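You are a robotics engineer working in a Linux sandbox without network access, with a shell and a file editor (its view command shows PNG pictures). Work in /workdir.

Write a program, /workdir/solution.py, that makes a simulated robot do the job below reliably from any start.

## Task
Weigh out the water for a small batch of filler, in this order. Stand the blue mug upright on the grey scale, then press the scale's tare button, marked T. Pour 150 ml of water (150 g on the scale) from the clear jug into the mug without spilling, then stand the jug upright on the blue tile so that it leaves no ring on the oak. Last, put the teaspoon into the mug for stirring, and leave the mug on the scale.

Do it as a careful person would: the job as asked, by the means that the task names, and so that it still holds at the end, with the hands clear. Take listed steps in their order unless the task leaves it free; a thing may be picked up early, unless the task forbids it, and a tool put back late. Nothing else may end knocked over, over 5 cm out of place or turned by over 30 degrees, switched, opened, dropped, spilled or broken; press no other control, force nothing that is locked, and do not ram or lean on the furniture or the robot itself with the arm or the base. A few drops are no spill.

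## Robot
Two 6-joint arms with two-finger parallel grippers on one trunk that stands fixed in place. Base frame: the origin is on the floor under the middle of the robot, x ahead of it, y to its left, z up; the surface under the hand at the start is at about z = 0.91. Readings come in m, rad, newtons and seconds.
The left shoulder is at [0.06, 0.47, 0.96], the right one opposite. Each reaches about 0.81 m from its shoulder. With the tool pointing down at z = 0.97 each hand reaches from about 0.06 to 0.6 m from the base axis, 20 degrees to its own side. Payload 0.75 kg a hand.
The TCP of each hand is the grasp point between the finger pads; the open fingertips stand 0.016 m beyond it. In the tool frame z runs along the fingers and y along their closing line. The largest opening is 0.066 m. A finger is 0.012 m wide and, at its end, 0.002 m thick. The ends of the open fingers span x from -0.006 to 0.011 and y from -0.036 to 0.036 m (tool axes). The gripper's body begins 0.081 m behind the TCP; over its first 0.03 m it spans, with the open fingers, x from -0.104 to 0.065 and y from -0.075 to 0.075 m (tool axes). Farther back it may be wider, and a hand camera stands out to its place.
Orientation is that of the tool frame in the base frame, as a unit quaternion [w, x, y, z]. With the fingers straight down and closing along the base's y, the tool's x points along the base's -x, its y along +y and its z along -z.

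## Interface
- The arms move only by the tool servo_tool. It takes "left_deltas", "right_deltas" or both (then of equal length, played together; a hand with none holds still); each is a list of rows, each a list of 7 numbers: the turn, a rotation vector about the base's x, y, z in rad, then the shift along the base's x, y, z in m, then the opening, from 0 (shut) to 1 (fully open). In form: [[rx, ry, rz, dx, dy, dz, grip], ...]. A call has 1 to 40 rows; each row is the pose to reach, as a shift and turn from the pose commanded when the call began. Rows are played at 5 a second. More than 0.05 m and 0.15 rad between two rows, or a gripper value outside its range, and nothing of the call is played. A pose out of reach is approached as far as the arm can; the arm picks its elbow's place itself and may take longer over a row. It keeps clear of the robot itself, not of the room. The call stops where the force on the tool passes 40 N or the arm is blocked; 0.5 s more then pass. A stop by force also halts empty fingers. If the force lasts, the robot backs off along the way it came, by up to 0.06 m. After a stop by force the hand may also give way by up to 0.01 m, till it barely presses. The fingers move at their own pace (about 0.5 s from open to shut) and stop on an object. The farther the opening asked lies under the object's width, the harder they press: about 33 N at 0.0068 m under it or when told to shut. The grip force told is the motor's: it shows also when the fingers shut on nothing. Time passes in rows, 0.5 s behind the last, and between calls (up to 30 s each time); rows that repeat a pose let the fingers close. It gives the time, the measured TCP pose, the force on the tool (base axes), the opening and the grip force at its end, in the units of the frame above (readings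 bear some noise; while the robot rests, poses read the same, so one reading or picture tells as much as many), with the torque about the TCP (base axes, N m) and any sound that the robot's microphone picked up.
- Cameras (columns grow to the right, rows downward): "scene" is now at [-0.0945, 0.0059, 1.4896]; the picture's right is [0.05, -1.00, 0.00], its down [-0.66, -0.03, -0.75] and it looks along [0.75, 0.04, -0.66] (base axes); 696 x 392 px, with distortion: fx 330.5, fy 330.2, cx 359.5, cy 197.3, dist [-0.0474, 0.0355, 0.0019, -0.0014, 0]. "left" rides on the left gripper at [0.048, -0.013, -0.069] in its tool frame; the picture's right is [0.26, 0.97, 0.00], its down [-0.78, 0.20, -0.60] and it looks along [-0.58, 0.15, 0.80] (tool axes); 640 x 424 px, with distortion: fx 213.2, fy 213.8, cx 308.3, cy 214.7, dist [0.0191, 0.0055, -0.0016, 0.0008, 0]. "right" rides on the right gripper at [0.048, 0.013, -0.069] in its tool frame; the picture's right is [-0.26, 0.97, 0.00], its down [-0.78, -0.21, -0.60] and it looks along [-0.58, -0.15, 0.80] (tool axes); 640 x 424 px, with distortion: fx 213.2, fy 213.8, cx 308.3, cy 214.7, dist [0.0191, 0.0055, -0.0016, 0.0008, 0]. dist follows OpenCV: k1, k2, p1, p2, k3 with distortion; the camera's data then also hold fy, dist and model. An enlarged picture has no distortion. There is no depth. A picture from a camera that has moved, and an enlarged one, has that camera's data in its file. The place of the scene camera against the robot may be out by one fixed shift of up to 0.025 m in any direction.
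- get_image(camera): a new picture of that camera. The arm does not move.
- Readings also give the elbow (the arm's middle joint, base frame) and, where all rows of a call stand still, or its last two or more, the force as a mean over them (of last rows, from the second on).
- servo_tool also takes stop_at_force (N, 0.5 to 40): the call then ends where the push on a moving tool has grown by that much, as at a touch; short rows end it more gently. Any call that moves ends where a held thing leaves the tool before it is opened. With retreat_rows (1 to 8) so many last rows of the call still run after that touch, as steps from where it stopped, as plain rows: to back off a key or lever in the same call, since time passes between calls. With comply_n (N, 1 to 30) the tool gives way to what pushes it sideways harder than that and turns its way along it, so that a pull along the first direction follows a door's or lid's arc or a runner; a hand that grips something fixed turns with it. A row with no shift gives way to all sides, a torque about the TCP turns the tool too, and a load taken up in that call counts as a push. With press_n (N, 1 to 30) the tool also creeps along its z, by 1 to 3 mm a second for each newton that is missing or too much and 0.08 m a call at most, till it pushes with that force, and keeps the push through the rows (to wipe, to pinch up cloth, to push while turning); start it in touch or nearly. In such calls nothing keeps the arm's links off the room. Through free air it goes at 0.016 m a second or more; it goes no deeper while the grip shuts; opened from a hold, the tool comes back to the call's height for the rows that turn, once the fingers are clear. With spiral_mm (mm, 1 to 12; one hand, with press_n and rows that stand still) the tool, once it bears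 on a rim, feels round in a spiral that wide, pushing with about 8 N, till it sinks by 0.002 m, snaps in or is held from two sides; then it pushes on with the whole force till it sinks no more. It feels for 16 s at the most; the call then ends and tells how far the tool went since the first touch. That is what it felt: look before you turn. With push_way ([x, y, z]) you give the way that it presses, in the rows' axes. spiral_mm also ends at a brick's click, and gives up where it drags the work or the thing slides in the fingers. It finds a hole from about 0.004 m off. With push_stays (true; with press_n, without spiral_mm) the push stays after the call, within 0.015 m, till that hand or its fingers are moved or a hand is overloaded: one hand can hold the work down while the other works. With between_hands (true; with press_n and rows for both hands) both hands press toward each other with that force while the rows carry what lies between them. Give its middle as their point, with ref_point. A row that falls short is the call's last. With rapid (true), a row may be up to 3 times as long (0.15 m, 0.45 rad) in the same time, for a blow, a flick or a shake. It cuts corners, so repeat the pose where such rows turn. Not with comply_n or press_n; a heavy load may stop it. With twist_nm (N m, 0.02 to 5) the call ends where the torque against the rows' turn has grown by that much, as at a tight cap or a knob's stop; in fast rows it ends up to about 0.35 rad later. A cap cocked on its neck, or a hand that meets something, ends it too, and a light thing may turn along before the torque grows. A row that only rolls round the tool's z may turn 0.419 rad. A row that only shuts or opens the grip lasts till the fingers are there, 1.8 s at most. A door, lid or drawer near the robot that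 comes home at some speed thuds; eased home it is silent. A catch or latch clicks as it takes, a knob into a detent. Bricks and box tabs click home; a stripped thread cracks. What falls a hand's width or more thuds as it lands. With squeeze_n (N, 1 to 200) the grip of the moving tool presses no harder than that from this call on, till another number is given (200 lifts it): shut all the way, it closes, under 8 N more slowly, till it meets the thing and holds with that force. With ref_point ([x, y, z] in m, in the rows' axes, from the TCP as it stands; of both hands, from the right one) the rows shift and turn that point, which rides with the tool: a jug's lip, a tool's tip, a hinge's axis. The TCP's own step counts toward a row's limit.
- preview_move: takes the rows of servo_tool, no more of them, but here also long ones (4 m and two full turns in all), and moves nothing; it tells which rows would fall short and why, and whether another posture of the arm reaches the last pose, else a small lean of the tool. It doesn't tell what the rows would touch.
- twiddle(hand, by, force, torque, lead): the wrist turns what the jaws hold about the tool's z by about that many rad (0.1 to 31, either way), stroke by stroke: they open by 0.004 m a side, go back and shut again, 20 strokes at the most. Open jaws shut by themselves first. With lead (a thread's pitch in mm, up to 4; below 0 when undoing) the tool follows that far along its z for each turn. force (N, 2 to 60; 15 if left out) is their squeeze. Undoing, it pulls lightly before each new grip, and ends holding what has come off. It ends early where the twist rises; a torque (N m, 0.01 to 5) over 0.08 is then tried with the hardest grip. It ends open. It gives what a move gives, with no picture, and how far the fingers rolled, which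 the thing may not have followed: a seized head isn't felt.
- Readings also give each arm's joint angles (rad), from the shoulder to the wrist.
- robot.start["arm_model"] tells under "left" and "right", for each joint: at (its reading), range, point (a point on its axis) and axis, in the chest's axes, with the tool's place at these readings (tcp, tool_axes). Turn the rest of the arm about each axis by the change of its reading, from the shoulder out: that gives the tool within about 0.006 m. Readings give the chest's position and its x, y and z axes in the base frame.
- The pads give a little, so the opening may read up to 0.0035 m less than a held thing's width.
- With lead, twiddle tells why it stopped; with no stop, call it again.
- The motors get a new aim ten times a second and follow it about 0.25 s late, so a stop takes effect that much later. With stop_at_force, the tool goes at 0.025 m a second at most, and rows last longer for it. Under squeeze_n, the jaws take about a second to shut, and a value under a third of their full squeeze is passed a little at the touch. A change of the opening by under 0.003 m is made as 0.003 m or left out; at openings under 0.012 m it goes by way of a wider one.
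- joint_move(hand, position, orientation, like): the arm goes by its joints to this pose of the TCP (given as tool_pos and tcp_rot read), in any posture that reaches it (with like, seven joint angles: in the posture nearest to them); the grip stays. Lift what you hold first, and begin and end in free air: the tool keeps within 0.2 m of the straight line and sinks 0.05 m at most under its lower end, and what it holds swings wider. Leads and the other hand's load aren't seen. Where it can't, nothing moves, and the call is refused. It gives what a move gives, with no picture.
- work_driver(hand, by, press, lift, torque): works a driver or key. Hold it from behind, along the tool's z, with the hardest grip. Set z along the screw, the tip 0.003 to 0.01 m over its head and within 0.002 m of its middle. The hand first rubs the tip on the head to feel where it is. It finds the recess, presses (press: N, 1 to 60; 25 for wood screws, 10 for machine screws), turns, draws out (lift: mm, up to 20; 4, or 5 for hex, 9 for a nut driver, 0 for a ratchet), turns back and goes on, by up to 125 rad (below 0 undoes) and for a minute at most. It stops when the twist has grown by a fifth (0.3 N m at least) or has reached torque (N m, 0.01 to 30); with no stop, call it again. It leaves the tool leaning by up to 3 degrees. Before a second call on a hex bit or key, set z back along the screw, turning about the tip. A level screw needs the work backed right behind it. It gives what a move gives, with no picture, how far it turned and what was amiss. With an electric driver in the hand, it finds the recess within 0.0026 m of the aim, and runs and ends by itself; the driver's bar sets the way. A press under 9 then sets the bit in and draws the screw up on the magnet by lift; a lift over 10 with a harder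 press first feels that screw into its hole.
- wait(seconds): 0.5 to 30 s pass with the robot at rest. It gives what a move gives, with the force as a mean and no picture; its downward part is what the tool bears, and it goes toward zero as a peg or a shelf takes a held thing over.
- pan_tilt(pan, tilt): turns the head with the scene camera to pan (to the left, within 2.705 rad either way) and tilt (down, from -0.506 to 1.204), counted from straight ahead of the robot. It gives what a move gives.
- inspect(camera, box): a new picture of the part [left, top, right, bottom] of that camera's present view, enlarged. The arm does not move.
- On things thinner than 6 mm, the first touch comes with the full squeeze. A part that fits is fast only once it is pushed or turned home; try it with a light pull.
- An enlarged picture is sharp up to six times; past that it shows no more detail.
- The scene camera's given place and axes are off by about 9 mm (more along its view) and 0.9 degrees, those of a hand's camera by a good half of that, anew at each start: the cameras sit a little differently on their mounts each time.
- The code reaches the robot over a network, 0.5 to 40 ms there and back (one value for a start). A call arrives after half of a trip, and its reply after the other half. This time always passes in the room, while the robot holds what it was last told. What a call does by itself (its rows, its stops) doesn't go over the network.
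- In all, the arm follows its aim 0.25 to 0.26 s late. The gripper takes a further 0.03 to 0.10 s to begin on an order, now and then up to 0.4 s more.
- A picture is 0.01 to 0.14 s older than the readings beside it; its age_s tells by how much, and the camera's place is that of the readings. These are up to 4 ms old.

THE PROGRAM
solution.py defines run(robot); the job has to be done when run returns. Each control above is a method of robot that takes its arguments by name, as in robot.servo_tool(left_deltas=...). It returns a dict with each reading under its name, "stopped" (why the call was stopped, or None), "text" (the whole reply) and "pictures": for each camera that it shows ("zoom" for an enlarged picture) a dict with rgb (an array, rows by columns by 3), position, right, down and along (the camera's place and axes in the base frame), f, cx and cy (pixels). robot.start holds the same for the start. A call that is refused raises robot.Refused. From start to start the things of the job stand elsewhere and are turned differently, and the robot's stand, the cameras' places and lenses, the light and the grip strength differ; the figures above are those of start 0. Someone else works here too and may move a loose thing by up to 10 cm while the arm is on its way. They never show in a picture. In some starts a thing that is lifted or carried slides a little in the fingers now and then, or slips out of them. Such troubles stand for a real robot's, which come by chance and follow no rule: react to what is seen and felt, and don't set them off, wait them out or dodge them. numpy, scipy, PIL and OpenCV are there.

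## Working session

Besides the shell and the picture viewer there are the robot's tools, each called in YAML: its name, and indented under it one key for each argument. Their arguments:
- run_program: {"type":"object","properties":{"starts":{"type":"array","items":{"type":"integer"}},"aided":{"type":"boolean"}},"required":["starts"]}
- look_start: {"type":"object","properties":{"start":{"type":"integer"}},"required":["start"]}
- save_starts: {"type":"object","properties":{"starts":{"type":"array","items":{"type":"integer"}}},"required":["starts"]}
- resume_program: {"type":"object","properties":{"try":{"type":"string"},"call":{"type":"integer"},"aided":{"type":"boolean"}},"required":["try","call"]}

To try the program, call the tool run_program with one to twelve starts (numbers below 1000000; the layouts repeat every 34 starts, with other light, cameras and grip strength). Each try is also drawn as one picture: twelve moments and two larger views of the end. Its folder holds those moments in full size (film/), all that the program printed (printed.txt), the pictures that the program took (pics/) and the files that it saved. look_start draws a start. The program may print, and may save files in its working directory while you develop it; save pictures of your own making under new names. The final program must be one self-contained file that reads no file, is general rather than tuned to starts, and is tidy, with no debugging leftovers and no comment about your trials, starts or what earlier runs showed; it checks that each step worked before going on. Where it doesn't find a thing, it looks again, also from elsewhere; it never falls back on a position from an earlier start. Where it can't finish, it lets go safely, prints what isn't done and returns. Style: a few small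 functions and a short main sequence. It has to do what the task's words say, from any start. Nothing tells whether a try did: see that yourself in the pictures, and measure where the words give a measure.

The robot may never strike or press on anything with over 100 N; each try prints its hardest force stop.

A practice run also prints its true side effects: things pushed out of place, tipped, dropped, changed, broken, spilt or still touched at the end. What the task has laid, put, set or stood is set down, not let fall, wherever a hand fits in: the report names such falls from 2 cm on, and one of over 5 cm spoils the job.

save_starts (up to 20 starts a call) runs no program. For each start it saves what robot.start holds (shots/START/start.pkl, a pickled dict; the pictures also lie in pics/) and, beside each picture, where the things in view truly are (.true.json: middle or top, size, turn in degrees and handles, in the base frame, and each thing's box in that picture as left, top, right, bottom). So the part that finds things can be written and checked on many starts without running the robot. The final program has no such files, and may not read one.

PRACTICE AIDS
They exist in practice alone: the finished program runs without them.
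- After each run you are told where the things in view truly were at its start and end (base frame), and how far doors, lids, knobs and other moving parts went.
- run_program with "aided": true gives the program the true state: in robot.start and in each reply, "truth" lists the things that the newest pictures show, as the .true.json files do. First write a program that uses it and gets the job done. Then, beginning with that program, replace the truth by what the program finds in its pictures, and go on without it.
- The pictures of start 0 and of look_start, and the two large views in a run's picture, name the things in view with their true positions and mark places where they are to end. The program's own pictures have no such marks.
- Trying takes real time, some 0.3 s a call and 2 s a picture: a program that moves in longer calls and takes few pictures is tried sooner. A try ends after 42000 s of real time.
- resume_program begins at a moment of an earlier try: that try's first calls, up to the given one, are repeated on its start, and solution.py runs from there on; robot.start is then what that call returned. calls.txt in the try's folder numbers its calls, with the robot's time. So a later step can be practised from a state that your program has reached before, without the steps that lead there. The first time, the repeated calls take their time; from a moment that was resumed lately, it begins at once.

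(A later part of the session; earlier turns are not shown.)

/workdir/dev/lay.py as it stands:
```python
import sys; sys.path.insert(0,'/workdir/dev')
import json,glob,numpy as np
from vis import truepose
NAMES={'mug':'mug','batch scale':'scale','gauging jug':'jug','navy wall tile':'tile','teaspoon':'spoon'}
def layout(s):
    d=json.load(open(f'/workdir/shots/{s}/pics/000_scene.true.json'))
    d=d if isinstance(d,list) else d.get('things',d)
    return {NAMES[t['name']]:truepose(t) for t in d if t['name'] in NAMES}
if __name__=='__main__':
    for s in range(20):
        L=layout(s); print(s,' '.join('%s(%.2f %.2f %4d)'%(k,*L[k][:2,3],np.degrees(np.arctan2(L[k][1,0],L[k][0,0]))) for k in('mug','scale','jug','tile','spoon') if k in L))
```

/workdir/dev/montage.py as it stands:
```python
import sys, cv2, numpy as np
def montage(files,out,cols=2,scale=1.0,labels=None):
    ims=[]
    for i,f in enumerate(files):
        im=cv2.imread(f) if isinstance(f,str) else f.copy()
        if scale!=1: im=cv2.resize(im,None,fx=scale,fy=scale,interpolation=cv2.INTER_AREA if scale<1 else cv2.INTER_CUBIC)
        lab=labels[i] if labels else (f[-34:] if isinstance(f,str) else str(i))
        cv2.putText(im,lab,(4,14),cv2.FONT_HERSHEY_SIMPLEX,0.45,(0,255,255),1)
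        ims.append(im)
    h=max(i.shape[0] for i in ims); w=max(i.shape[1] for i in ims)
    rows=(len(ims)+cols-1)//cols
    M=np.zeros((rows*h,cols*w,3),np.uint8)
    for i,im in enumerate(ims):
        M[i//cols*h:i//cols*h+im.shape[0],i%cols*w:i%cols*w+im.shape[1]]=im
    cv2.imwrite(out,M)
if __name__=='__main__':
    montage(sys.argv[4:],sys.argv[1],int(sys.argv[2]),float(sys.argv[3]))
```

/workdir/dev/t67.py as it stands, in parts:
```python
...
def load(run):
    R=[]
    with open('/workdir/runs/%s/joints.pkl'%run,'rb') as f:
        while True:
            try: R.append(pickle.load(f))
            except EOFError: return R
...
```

```bash
cd /workdir; cat parts/p4.py parts/p5.py
```

```text
# ------------------------------------------------------------------------------------- the arms
# The joints are: turn and lean of the shoulder, bend of the elbow, and twist, bend and roll of the wrist.

SHOULDER = dict(left=np.array([0.06, 0.47, 0.96]), right=np.array([0.06, -0.47, 0.96]))
UPPER_ARM, FOREARM, HAND = 0.3058, 0.3, 0.1997
LOWEST, HIGHEST = np.array([[-1.9, -1.3, 0.0, -2.6, 0.2, -3.0], [1.9, 1.38, 2.6, 2.6, 2.17, 3.0]])
REACH = 0.6
# By how much the joints stick and droop (rad): a fixed part, and a part for each metre that the tool is out.
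FRICTION = np.array([[0.002, 0.004, 0.0095, 0.0045, 0.0045, 0.002], [0, 0.028, 0, 0, 0, 0]])
DROOP = np.array([[0, -0.011, -0.01, 0, 0, 0], [0, 0.044, 0.042, 0, 0, 0]])
STIFFNESS = np.array([80, 80, 80, 40, 40, 40])
WIDEST = 0.066
TIP = shift(0.0025, 0, 0.016)
GRIPPER = np.array([[0, y, -0.098, 0.024] for y in (-0.055, -0.02, 0.02, 0.055)]
                   + [[0.048, y, -0.075, 0.019] for y in (-0.013, 0.013)]
                   + [[-0.045, 0, -0.11, 0.03], [-0.08, 0, -0.112, 0.036], [0, 0, -0.14, 0.04], [0, 0, -0.2, 0.045]])
FINGER = np.array([[0.0025, 0.002, 0.011, 0.006], [0.0025, 0.005, -0.005, 0.01], [0.0025, 0.009, -0.028, 0.016],
                   [0.0025, 0.012, -0.058, 0.022]])
# Upright solids: middle along the thing's x, half length, half width, rounding, top.
SOLIDS = dict(mug=[(0, 0, 0, 0.039, 0.095), (0.055, 0.015, 0, 0.008, 0.085)],
              jug=[(0, 0, 0, 0.042, 0.12), (0.06, 0.018, 0, 0.007, 0.11)], cup=[(0, 0, 0, 0.046, 0.115)],
              scale=[(0, 0.065, 0.09, 0.02, 0.019)], tile=[(0, 0.075, 0.0375, 0, 0.008)],
              spoon=[(0, 0.06, 0, 0.013, 0.013)], trunk=[(0, 0, 0.05, 0.15, 0.8)])


def links(side, joints):
    """The poses of elbow, wrist and tool."""
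    turn, lean, bend, twist, tip, roll = joints
    elbow = shift(*SHOULDER[side]) @ rot('z', turn) @ rot('y', lean) @ shift(z=UPPER_ARM)
    wrist = elbow @ rot('y', bend) @ shift(z=FOREARM)
    return elbow, wrist, wrist @ rot('z', twist) @ rot('y', tip) @ rot('z', roll) @ shift(z=HAND)


def wrist_of(side, pose):
    return put(pose, [0, 0, -HAND]) - SHOULDER[side]


def solve(side, pose, reach=UPPER_ARM + FOREARM):
    """The joints for a pose of the tool, or for the nearest that keeps the wrist within reach."""
    wrist = wrist_of(side, pose)
    stretch = min(size(wrist), reach) ** 2 - UPPER_ARM ** 2 - FOREARM ** 2
    bend = np.arccos(np.clip(stretch / (2 * UPPER_ARM * FOREARM), -1, 1))
    lean = heading([wrist[2], size(wrist[:2])]) - heading([UPPER_ARM + FOREARM * np.cos(bend), FOREARM * np.sin(bend)])
    rest = (rot('z', heading(wrist)) @ rot('y', lean + bend)).T @ pose
    return np.array([heading(wrist), lean, bend, heading(rest[:, 2]), np.arccos(np.clip(rest[2, 2], -1, 1)),
                     heading([-rest[2, 0], rest[2, 1]])])


def levers(side, joints):
    """The Jacobian of the tool's pose."""
    elbow, wrist, pose = links(side, joints)
    twisted = wrist @ rot('z', joints[3])
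    axes = np.array([[0, 0, 1], elbow[:3, 1], elbow[:3, 1], wrist[:3, 2], twisted[:3, 1], pose[:3, 2]])
    arms = pose[:3, 3] - np.array([SHOULDER[side]] * 2 + [elbow[:3, 3]] + [wrist[:3, 3]] * 3)
    return np.vstack([np.cross(axes, arms).T, axes.T])


def tool(point, azimuth, pitch, roll=0.0):
    """The tool with its fingertips at a point, pitched down; unrolled, its camera is underneath."""
    return shift(*point) @ rot('z', azimuth) @ rot('y', np.pi / 2 + pitch) @ rot('z', roll) @ inv(TIP)


def between(start, end, step=0.02, turn=0.08):
    """Poses on the straight way from start to end."""
    way = gap(start, end)
    count = int(max(size(way[:3]) / step, size(way[3:]) / turn)) + 1
    return [nudge(start, way * (k + 1) / count) for k in range(count)]


def finger_edges(opening):
    lines = []
    for side in (-1, 1):
        def spot(across, back, out=0.0):
            return [0.0025 + across, side * (opening / 2 + out + 0.041 * back), 0.016 - back]

        lines += [np.linspace(spot(-0.0057, 0.003), spot(-0.017, 0.05), 14),
                  np.linspace(spot(-0.003, 0), spot(0.003, 0), 6),
                  np.linspace(spot(0.006, 0.004, 0.0022), spot(0.0146, 0.04, 0.0127), 12)]
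        lines += [np.linspace(spot(k * 0.001, 0.024), spot(k * 0.0072, 0.048), 7) for k in (-1, 1)]
    return curves(*lines)


def offsets(points, things):
    """For each solid of the things, how far the points lie beside it and how far above it."""
    for name, pose in things.items():
        x, y, z = np.moveaxis((points - pose[:3, 3]) @ pose[:3, :3], -1, 0)
        for middle, length, width, rounding, top in SOLIDS[name]:
            aside = np.hypot(np.maximum(np.abs(x - middle) - length, 0), np.maximum(np.abs(y) - width, 0))
            yield aside - rounding, z - top


def clearance(balls, things):
    """The least distance to the things from a set of balls (x, y, z, radius), or from each of several sets."""
    least = np.inf
    for aside, above in offsets(balls[..., :3], things):
        distances = np.hypot(np.maximum(aside, 0), np.maximum(above, 0)) + np.minimum(np.maximum(aside, above), 0)
        least = np.minimum(least, (distances - balls[..., 3]).min(-1))
    return least


def hanging(points, things, margin=0.0):
    """How high the points hang over the table, or over a thing that lies under them or within the margin."""
    drops = [np.where(aside < margin, above, np.inf) for aside, above in offsets(points, things)]
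    return np.min(drops + [points[..., 2] - TABLE], axis=0)


class Drift:
    """How far a hand's true pose in the map lies from its reading: a Gaussian process over the joints."""
    SPREAD = np.r_[0.015, 0.025, 0.025, 0.035, 0.035, 0.045, 0.022, 0.016, 0.008, 0.002, 0.002, 0.002]

    def __init__(self, side):
        self.side, self.seen, self.weights, self.gram = side, [], None, None

    def causes(self, joints):
        """What joint offsets, a shift of the map and a shift of the tool would do to the pose."""
        shifts = np.vstack([np.c_[np.eye(3), links(self.side, joints)[2][:3, :3]], np.zeros((3, 6))])
        return np.c_[levers(self.side, joints), shifts] * self.SPREAD

    def kernel(self, joints, others):
        causes, local = self.causes(joints), np.diag([0.004] * 3 + [0.009] * 3) ** 2
        return np.hstack([causes @ theirs.T + local * np.exp(-size(joints - other) ** 2)
                          for other, theirs, *_ in others])

    def add(self, joints, error, covariance):
        self.seen.append((joints, self.causes(joints), error, covariance))
        self.gram = np.vstack([self.kernel(entry[0], self.seen) for entry in self.seen])
        self.gram += block_diag(*[entry[3] for entry in self.seen])
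        self.weights = np.linalg.solve(self.gram, np.concatenate([entry[2] for entry in self.seen]))

    def mean(self, joints):
        return self.kernel(joints, self.seen) @ self.weights if self.seen else np.zeros(6)

    def covariance(self, joints):
        prior = self.kernel(joints, [(joints, self.causes(joints))]) + np.diag([0.0015] * 3 + [0.005] * 3) ** 2
        if not self.seen:
            return prior
        shared = self.kernel(joints, self.seen)
        return prior - shared @ np.linalg.solve(self.gram, shared.T)


def find_mount(view, opening):
    """Where a hand's camera truly sits on the tool, from the fingers in its picture."""
    edges, steps = finger_edges(opening), grid(*[np.arange(-9, 10) * 0.001] * 3, *[[0]] * 3)
    rough = steps[view.agreement(*view.trace(edges - steps[:, None])).argmax()]
    step, share, *_ = fit_edges([view], lambda x, _: (nudge(view.camera, x), edges), [0.004] * 3 + [0.002] * 3,
                                [5, 3, 2, 2], rough)
    return nudge(view.camera, step) if share > 0.5 else view.camera


def map_edges(things, camera):
    """The edges of the mapped things that a camera can see."""
    parts = []
    for name, pose in things.items():
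        edges = edges_of(name, pose, camera)
        for other in RADIUS.keys() & things.keys() - {name}:
            edges[hidden_by(other, things[other], edges[:, :3], camera[:3, 3], 0.003), 2] = 10
        parts.append(edges)
    return np.vstack(parts)


def register(views, things, pivot, covariance):
    """Move the things as one, turning about the pivot, until they match the pictures.

    Gives that motion, its covariance, and the number of edge points that match.
    """
    random, root, elite = np.random.default_rng(0), np.linalg.cholesky(covariance), np.zeros((1, 6))
    for count, width, blur in ((4000, 1.1, 4), (2000, 0.3, 3), (1500, 0.15, 2), (1000, 0.07, 1.2)):
        tries = np.vstack([elite, random.choice(elite, count) + width * random.normal(size=(count, 6))])
        steps, scores = tries @ root.T, -0.002 * size(tries) ** 2
        for view in views:
            edges = map_edges(things, view.camera)
            edges = edges[(edges[:, 2] < 5) & (put(inv(view.camera), edges[:, :3])[:, 2] > 0.03)][::2]
            if len(edges):
                local = np.c_[edges[:, :3] - pivot, edges[:, 3:]].reshape(-1, 3)
                edges = (local @ Rotation.from_rotvec(-steps[:, 3:]).as_matrix()).reshape(len(tries), -1, 6)
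                edges[..., :3] += pivot + steps[:, None, :3]
                scores += view.agreement(*view.trace(edges), blur)
        elite = tries[np.argsort(-scores)[:count // 100]]

    def motion(x):
        return nudge(shift(*pivot), root @ x) @ shift(*-pivot)

    def model(x, i):
        camera = inv(motion(x)) @ views[i].camera
        return camera, map_edges(things, camera)

    x, share, matches, left = fit_edges(views, model, [2.0] * 6, [4, 3, 3, 2, 2], elite[0])
    return motion(x), root @ left @ root.T, matches * (share > 0.3)


def skin(name):
    """Points all over a thing, in its own frame."""
    if name == 'spoon':
        return np.vstack([SPOON_BOWL[::3], SPOON_SIDE[::3] * [1, 0, 1]])
    foot, top = WALL[name]
    rings = [arc(foot + (top - foot) * k + 0.001, HEIGHT[name] * k, 17) for k in np.linspace(0, 1, 9)]
    return np.vstack(rings + [HANDLE[name][::2] * [1.07, 1, 1]])


SKIN = {name: skin(name) for name in ('mug', 'jug', 'spoon')}


class Arm:
    """One arm. Its poses are true poses in the map; it makes up for its own drift, sag and friction."""

    def __init__(self, robot, side, table):
        self.robot, self.side, self.table = robot, side, table
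        self.sent = self.reading()
        self.goal, self.friction = solve(side, self.sent), FRICTION[0]
        self.sag, self.slack = np.zeros(6), np.zeros(6)
        self.drift, self.offset = Drift(side), np.zeros(6)
        self.opening, self.climb, self.load, self.hold = self.width(), 1, None, np.eye(4)
        self.home, self.wide = None, View(robot.start['pictures'][side])
        self.wide.camera = inv(self.sent) @ self.wide.camera
        self.mount = find_mount(self.wide, self.opening)
        table.arms.append(self)

    def other(self):
        return next(arm for arm in self.table.arms if arm is not self)

    def read(self, name):
        return self.table.reply[f'{self.side}_{name}']

    def width(self):
        return self.read('grip_width')

    def reading(self):
        pose = shift(*self.read('tool_pos'))
        pose[:3, :3] = Rotation.from_quat(np.roll(self.read('tcp_rot'), -1)).as_matrix()
        return pose

    def pose(self, joints=None):
        joints = solve(self.side, self.reading()) if joints is None else joints
        return nudge(links(self.side, joints)[2], self.drift.mean(joints))

    def joints_for(self, pose):
        rough = solve(self.side, nudge(pose, -self.offset), REACH)
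        return solve(self.side, nudge(pose, -self.drift.mean(rough)), REACH)

    def reaches(self, pose):
        joints = self.joints_for(pose)
        return np.abs(joints - np.clip(joints, LOWEST, HIGHEST)).max() < 0.03

    def balls(self, pose=None, opening=None):
        """Balls that enclose the fingers (the first eight), the hand and the forearm."""
        pose, opening = self.pose() if pose is None else pose, self.width() if opening is None else opening
        fingers = FINGER + [0, opening / 2, 0, 0]
        local = np.vstack([fingers, fingers * [1, -1, 1, 1], GRIPPER])
        elbow, wrist, _ = links(self.side, solve(self.side, pose))
        forearm = np.c_[np.linspace(wrist[:3, 3], elbow[:3, 3], 7)[1:], np.full(6, 0.04)]
        return np.vstack([np.c_[put(pose, local[:, :3]), local[:, 3]], forearm])

    def spare(self, poses, reserve=0.0):
        """How far these poses lie within the arm's reach, less a reserve; the last centimetres count little."""
        spare = REACH - max(size(wrist_of(self.side, pose) - self.offset[:3]) for pose in poses)
        return max(spare - 0.01 - reserve, min(spare, spare / (3 + 100 * reserve)))

    def ease(self, poses):
        """How far these poses lie within the arm's reach and its joints' limits, a radian counting as 0.1 m."""
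        joints = np.array([solve(self.side, nudge(pose, -self.offset), REACH) for pose in poses])
        return min(self.spare(poses), 0.1 * np.c_[np.delete(joints - LOWEST, 2, 1), HIGHEST - joints].min())

    def room(self, poses, things, opening, touched=(), load=None, hold=None):
        """The least margin over these poses, up to 0.035 m. Fingers and load may meet what is touched."""
        least = min(self.ease(poses), 0.035)
        if least < -0.01:
            return least
        balls = np.array([self.balls(pose, opening) for pose in poses])
        ends, rest = balls[:, :8].reshape(-1, 4), balls[:, 8:].reshape(-1, 4)
        if load:
            points = np.vstack([put(pose @ hold, SKIN[load]) for pose in poses])
            ends = np.vstack([ends, np.c_[points, np.zeros(len(points))]])
        low = rest if 'table' in touched else np.vstack([ends, rest])
        things = dict(without(things, load), trunk=flat(-0.05, 0, 0))
        return min(least, clearance(rest, things), clearance(ends, without(things, *touched)),
                   (low[:, 2] - low[:, 3]).min() - TABLE)

    def play(self, goals, push=0.0, stops=3):
        """Move through these joint positions, bearing down with push newtons.

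        A vessel is carried in short stretches, since a change of the opening tells that it has slid.
        Near full stretch friction alone can trip the force limit; there the move goes on after so many stops.
        """
        aims, (lift, stride) = [self.sent], (1.2, 3) if self.load in RADIUS else (0, 40)
        for goal in goals:
            upward = levers(self.side, goal)[2]
            self.friction, droop = [1, -upward[1]] @ FRICTION, [1, -upward[1]] @ DROOP
            self.slack, self.goal = np.clip(self.slack + 7 * (goal - self.goal), -self.friction, self.friction), goal
            lead = self.sag + self.slack - droop + (lift - push) * upward / STIFFNESS
            joints = np.clip(goal + lead, LOWEST - 0.03, HIGHEST + 0.02)
            aims += between(aims[-1], links(self.side, joints)[2], 0.045, 0.14)
        for first in range(1, len(aims), stride):
            part, width = aims[first:first + stride], self.width()
            rows = [np.r_[np.roll(gap(self.sent, aim), 3), min(1, self.opening / WIDEST)].tolist() for aim in part]
            reply = self.table.reply = self.robot.servo_tool(**{self.side + '_deltas': rows})
            self.sent = part[-1]
            stopped = reply['stopped'] or ('out of reach' if 'out of reach' in reply['text'] else '')
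            if stopped:
                self.sent = self.reading()
                self.relax()
            if self.load and (self.width() < 0.0005 or 'left the' in stopped):
                name, self.load = self.load, None
                self.relax()
                raise Trouble(f'the {name} has slipped out of the {self.side} hand')
            if self.load in RADIUS and abs(self.width() - width) > 0.0012:
                self.relax()
                raise Slid(f'the {self.load} has slid in the {self.side} hand')
            if 'force' in stopped and stops and size(wrist_of(self.side, self.sent)) > REACH - 0.08:
                return self.play(goals[size(np.array(goals) - self.goal).argmin():], push, stops - 1)
            if stopped:
                raise Stopped(f'the {self.side} arm was {stopped}')

    def descend(self, pose, push=0.0):
        """Come down from just above a pose until the hand or its load bears; a halt higher up may be mere friction."""
        self.follow([shift(z=0.014) @ pose], 0.006)
        try:
            halts = 0
            for height in np.arange(0.006, -0.036, -0.004):
                before = self.reading()[2, 3]
                self.play([self.joints_for(shift(z=height) @ pose)], stops=int(height > 0))
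                firm = self.read('force')[2] > 15
                halts = halts + 1 if before - self.reading()[2, 3] < (0.0028 if firm else 0.0012) else 0
                if height < 0 and halts > max(self.pose()[2, 3] - pose[2, 3], 0) / 0.003:
                    break
            if push:
                self.play([self.goal], push, 0)
        except (Stopped, Slid):
            if self.pose()[2, 3] > pose[2, 3] + 0.01:
                raise

    def relax(self):
        """Take the place where the arm is as its goal."""
        self.goal, self.slack = solve(self.side, self.reading()), np.zeros(6)

    def settle(self, within=0.0015):
        """Work off what the soft joints still lack of their goal, unless something is in the way."""
        for _ in range(5):
            miss = gap(self.reading(), links(self.side, self.goal)[2])
            if size(miss[:3]) < within and size(miss[3:]) < 10 * within:
                return
            if self.read('force')[2] > 20:
                self.relax()
                raise Stopped(f'the {self.side} hand bears on something')
            lack = self.goal - solve(self.side, self.reading())
            onward = self.slack * np.sign(lack) > 0.8 * self.friction
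            self.sag = np.clip(self.sag + 0.9 * lack * (onward | (np.abs(lack) > self.friction)), -0.06, 0.06)
            self.slack = np.where(np.abs(lack) > 0.002, np.sign(lack) * self.friction, self.slack)
            self.play([self.goal])

    def follow(self, poses, step=0.015, within=0.0015):
        """Move on straight lines through these poses."""
        way = [self.pose(self.goal)]
        for pose in poses:
            way += between(way[-1], pose, step, 4 * step)
        self.play([self.joints_for(pose) for pose in way[1:]])
        self.settle(within)

    def free_ways(self, target):
        """Ways to a pose by the joints, lower ones first; the spoon rises away from the edge."""
        start = self.pose(self.goal)
        for slope, rise in product((0.8, 0) if self.load else [0], (0, 0.004, 0.025, 0.05, 0.08, 0.12, 0.16)):
            ends, top = [], max(start[2, 3], target[2, 3]) + rise
            for pose in (start, target):
                lift = min(top - pose[2, 3], 0.02 * (rise > 0) + 2 * rise)
                aside = target[:2, 3] - pose[:2, 3] if slope else SHOULDER[self.side][:2] - pose[:2, 3]
                ends.append(shift(*((slope or 0.35) * lift * aside / (size(aside) + 1e-9)), lift) @ pose)
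            first, last = (np.clip(self.joints_for(pose), LOWEST + 0.1, HIGHEST - 0.1) for pose in ends)
            count = int(max(np.abs(last - first)[:3].sum() / 0.07, np.abs(last - first).max() / 0.12)) + 2
            across = [self.pose(joints) for joints in np.linspace(first, last, count)]
            yield between(start, ends[0]) * (rise > 0) + across + between(ends[1], target)

    def low_ways(self, target):
        """Ways for a vessel, upright and just clear of what is below. Those come first on which it could fall least."""
        start, ways = self.pose(self.goal), []
        direct = gap(start, target)
        across = np.cross(direct[:3], [0, 0, 1]) / (size(direct[:2]) + 1e-9)
        for share, bow, twist in grid((0.1, 0.3, 0.5, 0.9), np.arange(-5, 6) * 0.04, (0, -0.35, 0.35)):
            via = nudge(nudge(start, share * direct), np.r_[bow * across, 0, 0, twist])
            if bow and (via @ self.hold)[0, 3] < WORKTOP[0][0] + 0.05:
                continue
            poses = np.array([start] + between(start, via, 0.015, 0.06) + between(via, target, 0.015, 0.06))
            points, index = np.array([put(pose @ self.hold, SKIN[self.load]) for pose in poses]), np.arange(len(poses))
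            margin = np.minimum(0.004 + 0.007 * np.minimum(index, index[::-1]), 0.028)
            clear = poses[:, 2, 3] + 0.022 - hanging(points, self.table.things, margin[:, None]).min(1)
            for rise in (0, 0.02, 0.05, 0.1):
                needs = np.r_[start[2, 3], clear[1:-1] + rise, target[2, 3]]
                heights = (needs - 0.015 * np.abs(index[:, None] - index)).max(1)
                heights = np.min([heights, needs[0] + 0.025 * index, needs[-1] + 0.025 * index[::-1]], 0)
                lifts = heights - poses[:, 2, 3]
                falls = np.maximum(points[..., 2].min(1) + lifts - TABLE - 0.015, 0.007)
                way = [shift(z=lift) @ pose for lift, pose in zip(lifts, poses)]
                ways.append((falls.sum() + 0.1 * abs(twist), way))
        return [way[1:] for _, way in sorted(ways, key=lambda entry: entry[0])]

    def travel(self, target, within=0.003):
        """Go to a pose by the lowest way that keeps clear of everything; a load needs less room below."""
        def room(poses):
            hold = self.hold @ shift(z=0.01)
            return self.room(poses, self.table.things, max(self.width(), self.opening), (), self.load, hold)

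        enough = min(0.028, room([self.pose(self.goal)]), room([target])) - 0.004
        most, chosen = -1, None
        for way in self.low_ways(target) if self.load in RADIUS else self.free_ways(target):
            if room(way[::3]) > most and (margin := room(way)) > most:
                goals = [self.joints_for(pose) for pose in way]
                if np.abs(np.diff([self.goal] + goals, axis=0)).max() < 0.5:
                    most, chosen = margin, goals
            if most > enough:
                break
        if most < min(enough, 0.004):
            raise NoWay(f'the {self.side} arm has no clear way')
        self.play(chosen)
        self.settle(within)

    def grip(self, opening):
        self.opening = opening
        self.play([self.goal])

    def park(self):
        side = np.sign(SHOULDER[self.side][1])
        self.travel(tool([0.3, 0.52 * side, 1.175], 0.15 * side, 1.25), 0.02)

    def view(self, box=None, finest=1e4):
        """A picture from the hand's camera, or an enlarged part of it, with the fingers and the other arm masked."""
        if box is None:
            view = View(self.robot.get_image(camera=self.side)['pictures'][self.side])
        else:
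            view = View(self.robot.inspect(camera=self.side, box=box)['pictures']['zoom'], finest)
        view.camera = self.mount
        profile = (0, 0.005), (0.03, 0.017), (0.05, 0.04), (0.075, 0.05)
        for side, stretch in product((-1, 1), (profile[:2], profile[1:])):
            view.hide([[0.0025 + across * (0.007 + flare * back), side * (self.width() / 2 + out), 0.018 - back]
                       for back, thick in stretch for across in (-1, 1)
                       for out, flare in ((-0.002, 0.25), (thick, 0.05))])
        view.camera = self.pose() @ self.mount
        view.hide_balls(self.other().balls())
        return view

    def zoom(self, points, name=None, finest=450):
        self.wide.camera = self.pose() @ self.mount
        view = self.view(self.wide.box_round(points), finest)
        view.oak = self.wide.oak
        return view

    def look(self):
        """Find the hand's true pose from what its camera sees of the map. Gives the picture."""
        view, joints = self.view(), solve(self.side, self.reading())
        bare = view.mask.copy()
        if self.load:
            view.hide(hull_of(self.load, self.pose() @ self.hold, 0.006))
        motion, spread, matches = register([view], self.table.things, self.pose()[:3, 3], self.drift.covariance(joints))
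        if matches >= 50:
            error = gap(self.reading(), inv(motion) @ self.pose())
            self.drift.add(joints, error, 16 * spread + np.diag([0.0008] * 3 + [0.003] * 3) ** 2)
            self.offset = self.drift.mean(joints) * [1, 1, 1, 0, 0, 0]
        view.camera, view.mask, self.wide = self.pose() @ self.mount, bare, view
        view.find_oak()
        return view

    def vessel_hold(self):
        """How the vessel sits in the hand, from its camera and the head's; it may have swung down."""
        own, fits = self.look(), []
        pose, guess = self.pose(), self.pose() @ self.hold
        head, pivot = self.table.zoom(hull_of(self.load, guess, 0.05)), put(pose, [0, 0, 0.005])
        ray, hinge = (pivot - head.camera[:3, 3]) / size(pivot - head.camera[:3, 3]), pose[:3, 1]
        spread = block_diag(0.004 ** 2 * (np.eye(3) - 0.7 * np.outer(ray, ray)),
                            0.045 ** 2 * (np.eye(3) + 4 * np.outer(hinge, hinge)))
        down = hinge * np.sign(np.cross(guess[:3, 3] - pivot, [0, 0, -1]) @ hinge)
        for swing in (0, 0.25, 0.5, 0.8):
            swung = nudge(shift(*pivot), np.r_[0, 0, 0, swing * down]) @ shift(*-pivot) @ guess
            motion, _, matches = register([head, own], {self.load: swung}, pivot, spread)
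            if matches > 22:
                fits.append(motion @ swung)

        def score(fit):
            return sum(view.agreement(*view.trace(edges_of(self.load, fit, view.camera)[None]), 2.5)[0]
                       for view in (head, own)) - 0.1 * size(gap(guess, fit)[3:])

        return inv(pose) @ max(fits, key=score, default=guess)

    def track(self):
        """Bring a vessel's place in the hand up to date. Gives how far it has moved."""
        if self.load not in RADIUS:
            return 0
        before, self.hold = self.hold, self.vessel_hold()
        return size(put(self.hold, SKIN[self.load]) - put(before, SKIN[self.load])).max()

    def check_hold(self):
        if self.track() > 0.028:
            raise Slid(f'the {self.load} has slid in the {self.side} hand')

    def headroom(self):
        """How far the load hangs over the table, the scale and the tile."""
        bases = {name: self.table.things[name] for name in BASE.values()}
        return hanging(put(self.pose() @ self.hold, SKIN[self.load]), bases).min()

    def hoist(self):
        """Lift the load clear of what is under it, also if it gives in the fingers meanwhile."""
        for _ in range(3):
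            if self.headroom() < 0.01:
                with suppress(Slid):
                    self.follow([shift(z=0.022 - max(self.headroom(), 0)) @ self.pose(self.goal)], 0.008, 0.003)
                self.track()
```

```bash
cd /workdir; sed -i 's/for s in range(20):/for s in range(32):/' dev/lay.py; python dev/lay.py; cat shots/26/pics/000_scene.true.json | python -c "
import json,sys
d=json.load(sys.stdin)
d=d if isinstance(d,list) else d.get('things',d)
for t in d: print(t)"; python dev/montage.py /tmp/m.png 3 0.75 $(for s in 20 21 22 23 24 25 26 27 28 29 30 31; do echo shots/$s/pics/000_scene.png; done)
```

```text
0 mug(0.47 -0.31  163) scale(0.54 -0.04  100) jug(0.41 0.19 -172) tile(0.63 0.23   17) spoon(0.32 -0.02  156)
1 mug(0.73 -0.33  -58) scale(0.65 -0.11  -82) jug(0.49 0.12  154) tile(0.74 0.16  -83) spoon(0.44 -0.23 -125)
2 mug(0.40 -0.12    1) scale(0.54 0.10 -172) jug(0.42 0.36  119) tile(0.63 0.31 -140) spoon(0.28 0.07  -68)
3 mug(0.50 -0.20 -142) scale(0.58 0.01  -90) jug(0.44 0.21 -123) tile(0.68 0.25  -96) spoon(0.34 -0.09  -54)
4 mug(0.60 -0.26   90) scale(0.65 -0.01   -6) jug(0.53 0.30  152) tile(0.72 0.35  -38) spoon(0.45 0.07  -69)
5 mug(0.41 -0.19 -171) scale(0.58 0.01  -90) jug(0.55 0.20 -129) tile(0.66 0.34 -172) spoon(0.36 -0.05   51)
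6 mug(0.33 -0.17  173) scale(0.46 0.10  -90) jug(0.28 0.34  -46) tile(0.54 0.27 -170) spoon(0.30 0.10   76)
7 mug(0.47 -0.26  -44) scale(0.54 -0.00  -89) jug(0.39 0.18  155) tile(0.60 0.27   38) spoon(0.34 0.04   97)
8 mug(0.49 -0.19   86) scale(0.63 0.01  -90) jug(0.45 0.17   52) tile(0.67 0.28  -18) spoon(0.39 -0.03   78)
9 mug(0.55 -0.10    1) scale(0.56 0.09 -158) jug(0.38 0.36   88) tile(0.68 0.33   -4) spoon(0.32 0.06  145)
10 mug(0.54 -0.22 -173) scale(0.54 -0.03  -77) jug(0.41 0.32  105) tile(0.58 0.35   73) spoon(0.31 0.04  175)
11 mug(0.49 -0.15 -171) scale(0.57 0.04  106) jug(0.37 0.24   55) tile(0.69 0.28  -87) spoon(0.34 -0.00  123)
12 mug(0.56 -0.24 -139) scale(0.58 -0.03  163) jug(0.42 0.33  134) tile(0.76 0.26    1) spoon(0.41 -0.07  118)
13 mug(0.60 -0.35   26) scale(0.54 -0.10    6) jug(0.49 0.18  -31) tile(0.68 0.16 -180) spoon(0.39 -0.17  112)
14 mug(0.38 -0.22 -115) scale(0.53 -0.04    8) jug(0.33 0.15  150) tile(0.61 0.27   88) spoon(0.38 -0.08  -96)
15 mug(0.46 -0.36   90) scale(0.44 -0.09    6) jug(0.34 0.15  -51) tile(0.64 0.17  151) spoon(0.29 -0.16   87)
16 mug(0.52 -0.29  -45) scale(0.54 -0.02  -88) jug(0.43 0.18 -168) tile(0.61 0.21   71) spoon(0.36 -0.22   73)
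17 mug(0.66 -0.36   56) scale(0.61 -0.10  -90) jug(0.45 0.09 -165) tile(0.76 0.18  162) spoon(0.45 -0.26 -100)
18 mug(0.61 -0.31  135) scale(0.64 0.05  -20) jug(0.44 0.28   83) tile(0.75 0.33   23) spoon(0.42 0.10   56)
19 mug(0.46 -0.43  116) scale(0.54 -0.17 -104) jug(0.35 0.07   -9) tile(0.64 0.01   -8) spoon(0.33 -0.35  100)
20 mug(0.61 -0.04   97) scale(0.53 0.24  -90) jug(0.43 0.41 -169) tile(0.69 0.38 -178) spoon(0.34 0.13   74)
21 mug(0.66 -0.19  -19) scale(0.53 0.09  136) jug(0.48 0.35   -7) tile(0.68 0.33   80) spoon(0.34 0.14  107)
22 mug(0.59 -0.34  -53) scale(0.53 -0.04 -159) jug(0.45 0.18  141) tile(0.61 0.26  -73) spoon(0.34 -0.05   82)
23 mug(0.60 -0.36  -95) scale(0.62 -0.05  -90) jug(0.58 0.16   86) tile(0.72 0.23    7) spoon(0.36 -0.08 -147)
24 mug(0.50 -0.16  -28) scale(0.58 0.19  -88) jug(0.48 0.34  100) tile(0.61 0.49   70) spoon(0.34 0.17    5)
25 mug(0.55 -0.28  -77) scale(0.50 -0.01  177) jug(0.38 0.21 -127) tile(0.55 0.29  -47) spoon(0.32 -0.04  -59)
26 mug(0.61 -0.25   75) scale(0.60 0.06 -178) jug(0.47 0.24  140) tile(0.74 0.27 -164) spoon(0.44 0.00   84)
27 mug(0.46 -0.39  119) scale(0.61 -0.07  -90) jug(0.39 0.04   82) tile(0.67 0.18  116) spoon(0.40 -0.08  -16)
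28 mug(0.39 -0.19  -38) scale(0.53 0.04  -90) jug(0.44 0.28 -131) tile(0.73 0.23 -149) spoon(0.34 -0.04 -123)
29 mug(0.57 -0.05  -17) scale(0.53 0.12  -90) jug(0.43 0.32   47) tile(0.72 0.34  176) spoon(0.31 0.15   22)
30 mug(0.35 -0.18 -166) scale(0.50 0.15  101) jug(0.35 0.37  -77) tile(0.53 0.38   51) spoon(0.30 0.11  -89)
31 mug(0.66 -0.28  -29) scale(0.58 -0.08  -90) jug(0.46 0.08 -176) tile(0.64 0.26   81) spoon(0.45 -0.23   21)
{'name': 'mug', 'centre': [0.611, -0.236, 0.957], 'size': [0.116, 0.078, 0.095], 'yaw': 75.0, 'tilt': 0, 'foot_top_z': [0.91, 1.005], 'handles': [[0.625, -0.184, 0.965]], 'box': [477, 235, 522, 276]}
{'name': 'batch scale', 'centre': [0.6, 0.063, 0.919], 'size': [0.17, 0.22, 0.018], 'yaw': -178.0, 'tilt': 0, 'foot_top_z': [0.91, 0.928], 'box': [363, 228, 433, 270]}
{'name': 'gauging jug', 'centre': [0.45, 0.258, 0.97], 'size': [0.124, 0.078, 0.12], 'yaw': 140.0, 'tilt': 0, 'foot_top_z': [0.91, 1.03], 'handles': [[0.408, 0.292, 0.978]], 'box': [308, 228, 349, 276]}
{'name': 'navy wall tile', 'centre': [0.739, 0.265, 0.914], 'size': [0.15, 0.075, 0.008], 'yaw': -164.0, 'tilt': 0, 'foot_top_z': [0.91, 0.918], 'box': [343, 207, 364, 231]}
{'name': 'teaspoon', 'centre': [0.443, 0.004, 0.917], 'size': [0.14, 0.029, 0.014], 'yaw': 84.0, 'tilt': 0, 'foot_top_z': [0.91, 0.924], 'handles': [[0.441, -0.015, 0.917]], 'box': [388, 278, 437, 298]}
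```

View /tmp/m.png

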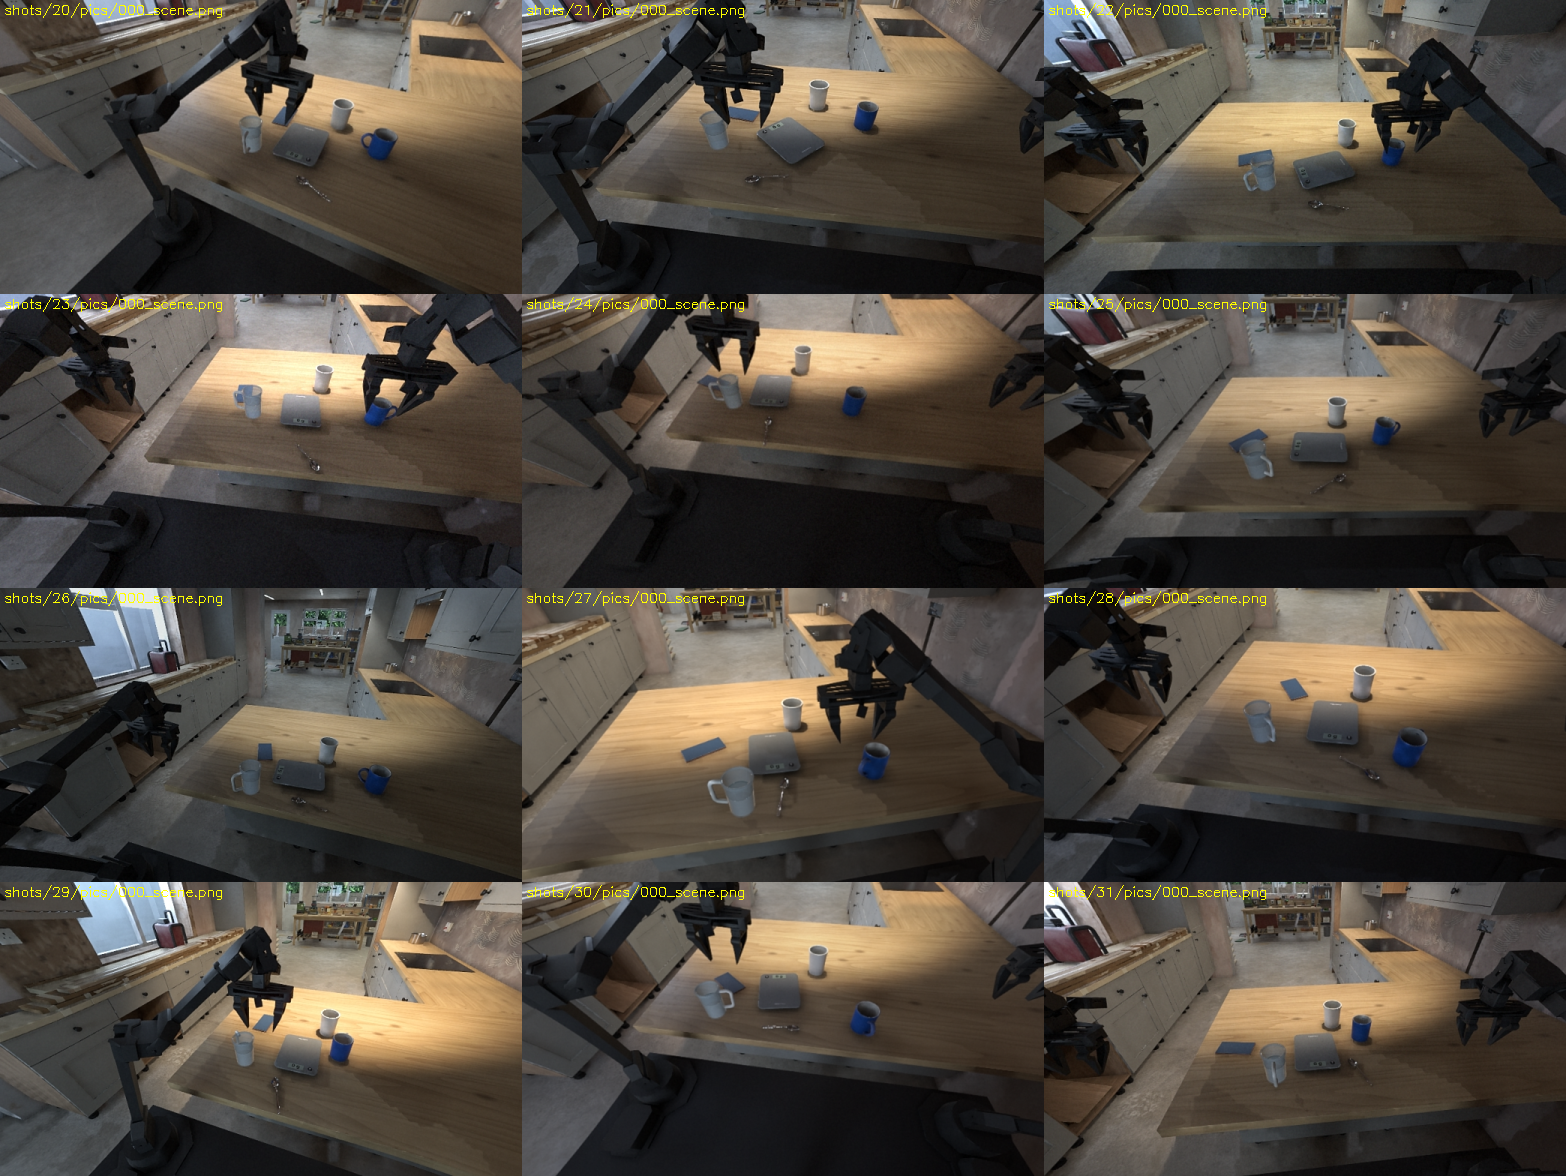

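```bash
cd /workdir; sed -n 1,218p parts/p2.py
```

```text
# --------------------------------------------------------------------------------------- shapes
# An edge is a row of point and tangent. Which edges show depends on the eye's place.

HANDLE = dict(
    mug=through([[0.042, 0, 0.076], [0.054, 0, 0.08], [0.066, 0, 0.074], [0.0725, 0, 0.058],
                 [0.069, 0, 0.04], [0.059, 0, 0.026], [0.043, 0, 0.016]], 0.006),
    jug=through([[0.043, 0, 0.104], [0.069, 0, 0.103], [0.079, 0, 0.092], [0.0775, 0, 0.04],
                 [0.068, 0, 0.028], [0.04, 0, 0.025]], 0.006))
WALL = dict(mug=(0.039, 0.039), jug=(0.0343, 0.0388), cup=(0.0345, 0.04))
SPOON_BOWL = arc(1, 0, 25) * [0.0225, 0.0145, 0] + [0.048, 0, 0.009]
SPOON_SIDE = through([[-0.068, 0.004, 0.001], [-0.05, 0.0045, 0.001], [-0.03, 0.004, 0.003],
                      [0.0, 0.0026, 0.009], [0.02, 0.002, 0.012]], 0.006)
SPOON_END = arc(0.004, 0.001, 7, 1.9, 4.4) - [0.066, 0, 0]
SCALE_TOP = outline(0.17, 0.22, 0.02, 0.0175, 0.009)
SCALE_FACE = [outline(0.06, 0.024, 0.0005, 0, 0.004) + DISPLAY, arc(0.009, -0.0015, 13) + BUTTON]
TILE_TOP = outline(0.15, 0.075, 0.0005, 0.008, 0.008)


def curves(*lines):
    return np.vstack([np.c_[line, np.gradient(line, axis=0)] for line in lines])


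def carried(pose, edges):
    return np.c_[put(pose, edges[:, :3]), edges[:, 3:] @ pose[:3, :3].T]


def plate_edges(top, low, eye):
    edges = curves(top)
    facing = (eye[0] - edges[:, 0]) * edges[:, 4] > (eye[1] - edges[:, 1]) * edges[:, 3]
    edges[facing, 2] = low
    return edges


def wall_edges(name, eye):
    (foot, top), height, front = WALL[name], HEIGHT[name], heading(eye)
    half = np.arccos(np.clip((foot + (top - foot) * eye[2] / height) / size(eye[:2]), 0.01, 0.9))
    low, high = arc(foot, 0, 2, front - half, front + half), arc(top, height, 2, front - half, front + half)
    sides = np.linspace(low, high, 16)[1:-1]
    return curves(sides[:, 0], sides[:, 1],
                  arc(RADIUS[name] - 0.0007, height - 0.0007, 20, front + 1.6, front + 4.68),
                  arc(RADIUS[name] - 0.0018, height, 14 if name == 'mug' else 6, front - 1.3, front + 1.3),
                  arc(foot - 0.0008 * (name == 'mug'), 0.0015, 14, front - half + 0.2, front + half - 0.2))


def handle_edges(name, eye):
    middle = HANDLE[name]
    across = np.cross(np.gradient(middle, axis=0), eye - middle)
    across *= np.array([0.005, 0.007, 0.005]) / size(across)[:, None]
    edges = curves(middle + across, middle - across)
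    if name == 'mug':
        edges[hidden_by('mug', np.eye(4), edges[:, :3], eye), 2] = 10
    return edges


def hidden_by(name, pose, points, eye, more=0.0):
    """Which points a vessel hides from the eye."""
    points, eye = put(inv(pose), points), put(inv(pose), eye)
    rays = (eye - points) / size((eye - points)[:, :2])[:, None]
    nearest = -(points * rays)[:, :2].sum(1)
    chord = nearest ** 2 - size(points[:, :2]) ** 2 + (RADIUS[name] + more) ** 2
    entry = nearest - np.sqrt(np.abs(chord))
    return (chord > 0) & (nearest > 0) & (points[:, 2] + entry * rays[:, 2] < HEIGHT[name] + more)


def edges_of(name, pose, camera, handle=True):
    """The edges of a thing at this pose, in the base frame."""
    eye = put(inv(pose), camera[:3, 3])
    if name == 'scale':
        edges = np.vstack([plate_edges(SCALE_TOP, 0.011, eye), curves(*SCALE_FACE)])
    elif name == 'tile':
        edges = plate_edges(TILE_TOP, 0.005, eye)
    elif name == 'spoon':
        edges = curves(SPOON_BOWL, SPOON_SIDE, SPOON_SIDE * [1, -1, 1], SPOON_END)
    elif handle and name in HANDLE:
        edges = np.vstack([wall_edges(name, eye), handle_edges(name, eye)])
    else:
        edges = wall_edges(name, eye)
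    return carried(pose, edges)


def patch_of(name):
    """Points on a thing and points just beside it; a vessel is taken to face the camera with its x."""
    if name in RADIUS:
        foot, top = WALL[name]
        wall = [arc(foot + (top - foot) * k, HEIGHT[name] * k, 5, -1.1, 1.1) for k in (0.1, 0.35, 0.6, 0.85)]
        beside = [grid([0], [-top - 0.01, top + 0.01], HEIGHT[name] * np.array([0.3, 0.55, 0.8])),
                  arc(foot + 0.012, 0, 6, -1.3, 1.3), arc(top + 0.012, HEIGHT[name], 6, 1.9, 4.4)]
        return np.vstack(wall), np.vstack(beside)
    if name == 'spoon':
        bowl, stem = SPOON_BOWL[:-1:2] - [0.048, 0, 0], SPOON_SIDE[::2] * [1, 0, 1] - [0.048, 0, 0]
        return (np.vstack([bowl * [0.75, 0.7, 1], stem]),
                np.vstack([bowl[[0, 1, 2, 3, 4, 8, 9, 10, 11]] * [1.4, 1.7, 1], stem + [0, 0.014, 0],
                           stem - [0, 0.014, 0]]))
    length, width = (0.17, 0.22) if name == 'scale' else (0.15, 0.075)
    inner, outer = (outline(length + more, width + more, 0.02, HEIGHT[name] / 2, 0.025) for more in (-0.025, 0.025))
    return np.vstack([inner, inner[::3] * [0.5, 0.4, 1]]), outer


# ------------------------------------------------------------------------------------- pictures

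class View:
    """A picture with its camera. The mask marks what is hidden in it."""

    def __init__(self, picture, finest=1e4):
        scale = min(1.0, finest / picture['f'])
        self.rgb = cv2.resize(picture['rgb'], None, fx=scale, fy=scale, interpolation=cv2.INTER_AREA)
        self.focal = np.array([picture['f'], picture.get('fy', picture['f'])]) * scale
        self.centre = (np.array([picture['cx'], picture['cy']]) + 0.5) * scale - 0.5
        self.lens = picture.get('dist', np.zeros(5))
        self.camera = shift(*picture['position'])
        axes = np.c_[picture['right'], picture['down'], picture['along']]
        self.camera[:3, :3] = Rotation.from_matrix(axes).as_matrix()
        log = cv2.GaussianBlur(np.log(self.rgb.astype(np.float32) + 8), (0, 0), 0.8)
        self.colour = log @ np.float32([[0.33, -1.6, -1.2], [0.34, 0, 2.4], [0.33, 1.6, -1.2]])
        self.extent = np.array(self.rgb.shape[1::-1])
        self.mask, self.oak = np.zeros(self.rgb.shape[:2], np.uint8), 0.0

    def project(self, points, camera=None):
        camera = self.camera if camera is None else camera
        local = (np.asarray(points) - camera[:3, 3]) @ camera[:3, :3]
        x, y = (local[..., k] / np.maximum(local[..., 2], 1e-3) for k in (0, 1))
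        k1, k2, p1, p2, _ = self.lens
        r = np.minimum(x * x + y * y, 6)
        bulge = 1 + k1 * r + k2 * r * r
        pixels = np.stack([x * bulge + 2 * p1 * x * y + p2 * (r + 2 * x * x),
                           y * bulge + 2 * p2 * x * y + p1 * (r + 2 * y * y)], -1)
        return np.clip(pixels * self.focal + self.centre, -5000, 5000)

    def box_round(self, points):
        pixels = self.project(points)
        half = self.extent / 2 * np.clip((np.ptp(pixels, axis=0) / self.extent).max(), 1 / 6, 1)
        middle = np.clip((pixels.min(0) + pixels.max(0)) / 2, half, self.extent - half)
        return [int(k) for k in (*(middle - half), *(middle + half))]

    def sample(self, image, pixels):
        pixels = np.float32(pixels).reshape(len(pixels), -1, 2)
        return cv2.remap(image, pixels, None, cv2.INTER_LINEAR, borderMode=cv2.BORDER_REPLICATE)

    def find_oak(self):
        """Note how blue the bare table looks."""
        pixels = self.project(grid(np.arange(0.3, 0.7, 0.01), np.arange(-0.4, 0.4, 0.01), [TABLE]))
        seen = self.sample(self.colour, pixels)[self.shows(pixels), 0, 1]
        self.oak = np.median(seen) if len(seen) else 0.0

    def shows(self, pixels):
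        inside = ((pixels > 3) & (pixels < self.extent - 4)).all(-1)
        return inside & (self.sample(self.mask, pixels).reshape(inside.shape) == 0)

    def hide(self, points):
        cv2.fillConvexPoly(self.mask, cv2.convexHull(np.int32(self.project(points))), 1)

    def hide_balls(self, balls):
        depths = put(inv(self.camera), balls[:, :3])[:, 2]
        for pixel, radius, depth in zip(self.project(balls[:, :3]), balls[:, 3], depths):
            if depth > 0.1:
                cv2.circle(self.mask, pixel.astype(int).tolist(), int(self.focal[0] * (radius + 0.003) / depth), 1, -1)

    def trace(self, edges, camera=None):
        """Where the edges lie in the picture, and their normals there."""
        pixels = self.project(edges[..., :3], camera)
        along = self.project(edges[..., :3] + 0.01 * edges[..., 3:], camera) - pixels
        return pixels, along[..., ::-1] * [1, -1] / (size(along)[..., None] + 1e-12)

    def agreement(self, pixels, normals, blur=1.0, unseen=0.0):
        """For each of several guesses, how well the picture's edges run with the guessed ones."""
        smooth = cv2.GaussianBlur(self.colour, (0, 0), blur) * blur
        dx, dy = (self.sample(cv2.Sobel(smooth, -1, *way) / 8, pixels) for way in ((1, 0), (0, 1)))
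        nx, ny = normals[..., :1], normals[..., 1:]
        across, along = size(dx * nx + dy * ny), size(dx * ny - dy * nx)
        return np.where(self.shows(pixels), (across - along) / (across + along + 0.05), unseen).mean(1)

    def snap(self, pixels, normals, reach):
        """The strongest edge near each pixel, and how far it is to be trusted."""
        steps = np.arange(-reach - 1, reach + 1.01, 0.5)
        line = pixels[:, None] + steps[:, None] * normals[:, None]
        along = normals[:, None, ::-1] * [1, -1]
        profile = sum(self.sample(self.colour, line + k * along) for k in (-1.5, 0, 1.5)) / 3
        slope, steps = size(profile[:, 4:] - profile[:, :-4]), steps[2:-2]
        best = np.clip((slope * np.exp(-0.8 * (steps / reach) ** 2)).argmax(1), 1, len(steps) - 2)
        before, peak, after = (slope[np.arange(len(best)), best + k] for k in (-1, 0, 1))
        offset = steps[best] + np.clip((after - before) / np.maximum(2 * peak - before - after, 1e-6), -2, 2) / 4
        return pixels + offset[:, None] * normals, self.shows(pixels) * np.minimum(peak / 0.12, 1)


def fit_edges(views, model, spread, reaches, start=None):
    """Fit x, known to lie near 0 within spread, so that model(x, i) = (camera, edges) matches view i.

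    Gives x, the share of the visible edge points that match, their number, and the covariance of x.
    """
    spread = np.asarray(spread, float)
    x = np.zeros(len(spread)) if start is None else np.array(start, float)

    def traced(x):
        return [view.trace(*model(x, i)[::-1]) for i, view in enumerate(views)]

    for reach in reaches:
        traces = traced(x)
        normals = np.vstack([normal for _, normal in traces])
        snaps = [view.snap(*trace, reach) for view, trace in zip(views, traces)]
        found, trust = (np.concatenate(part) for part in zip(*snaps))

        def misfit(x):
            return ((np.vstack([pixels for pixels, _ in traced(x)]) - found) * normals).sum(1) * trust

        blur = np.concatenate([view.focal[0] * 0.0005 / size(edges[:, :3] - camera[:3, 3])
                               for i, view in enumerate(views) for camera, edges in [model(x, i)]])
        miss, noise = misfit(x), np.hypot(max(0.35, reach / 5), blur)
        slopes = np.stack([(misfit(x + 1e-4 * step) - miss) / 1e-4 for step in np.diag(spread)], 1)
        slopes[np.abs(slopes).max(1) > 3000] = 0
        for _ in range(4):
            weight = 1 / (noise ** 2 + miss ** 2)
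            normal = slopes.T @ (weight[:, None] * slopes) + np.eye(len(x))
            x = x - spread * np.linalg.solve(normal, slopes.T @ (weight * miss) + x / spread)
            miss = misfit(x)
    matches = np.sum((np.abs(miss) < np.hypot(0.7, blur) * trust) & (trust > 0.5))
    return x, matches / max(np.sum(trust > 0), 20), matches, np.linalg.inv(normal) * np.outer(spread, spread)
```

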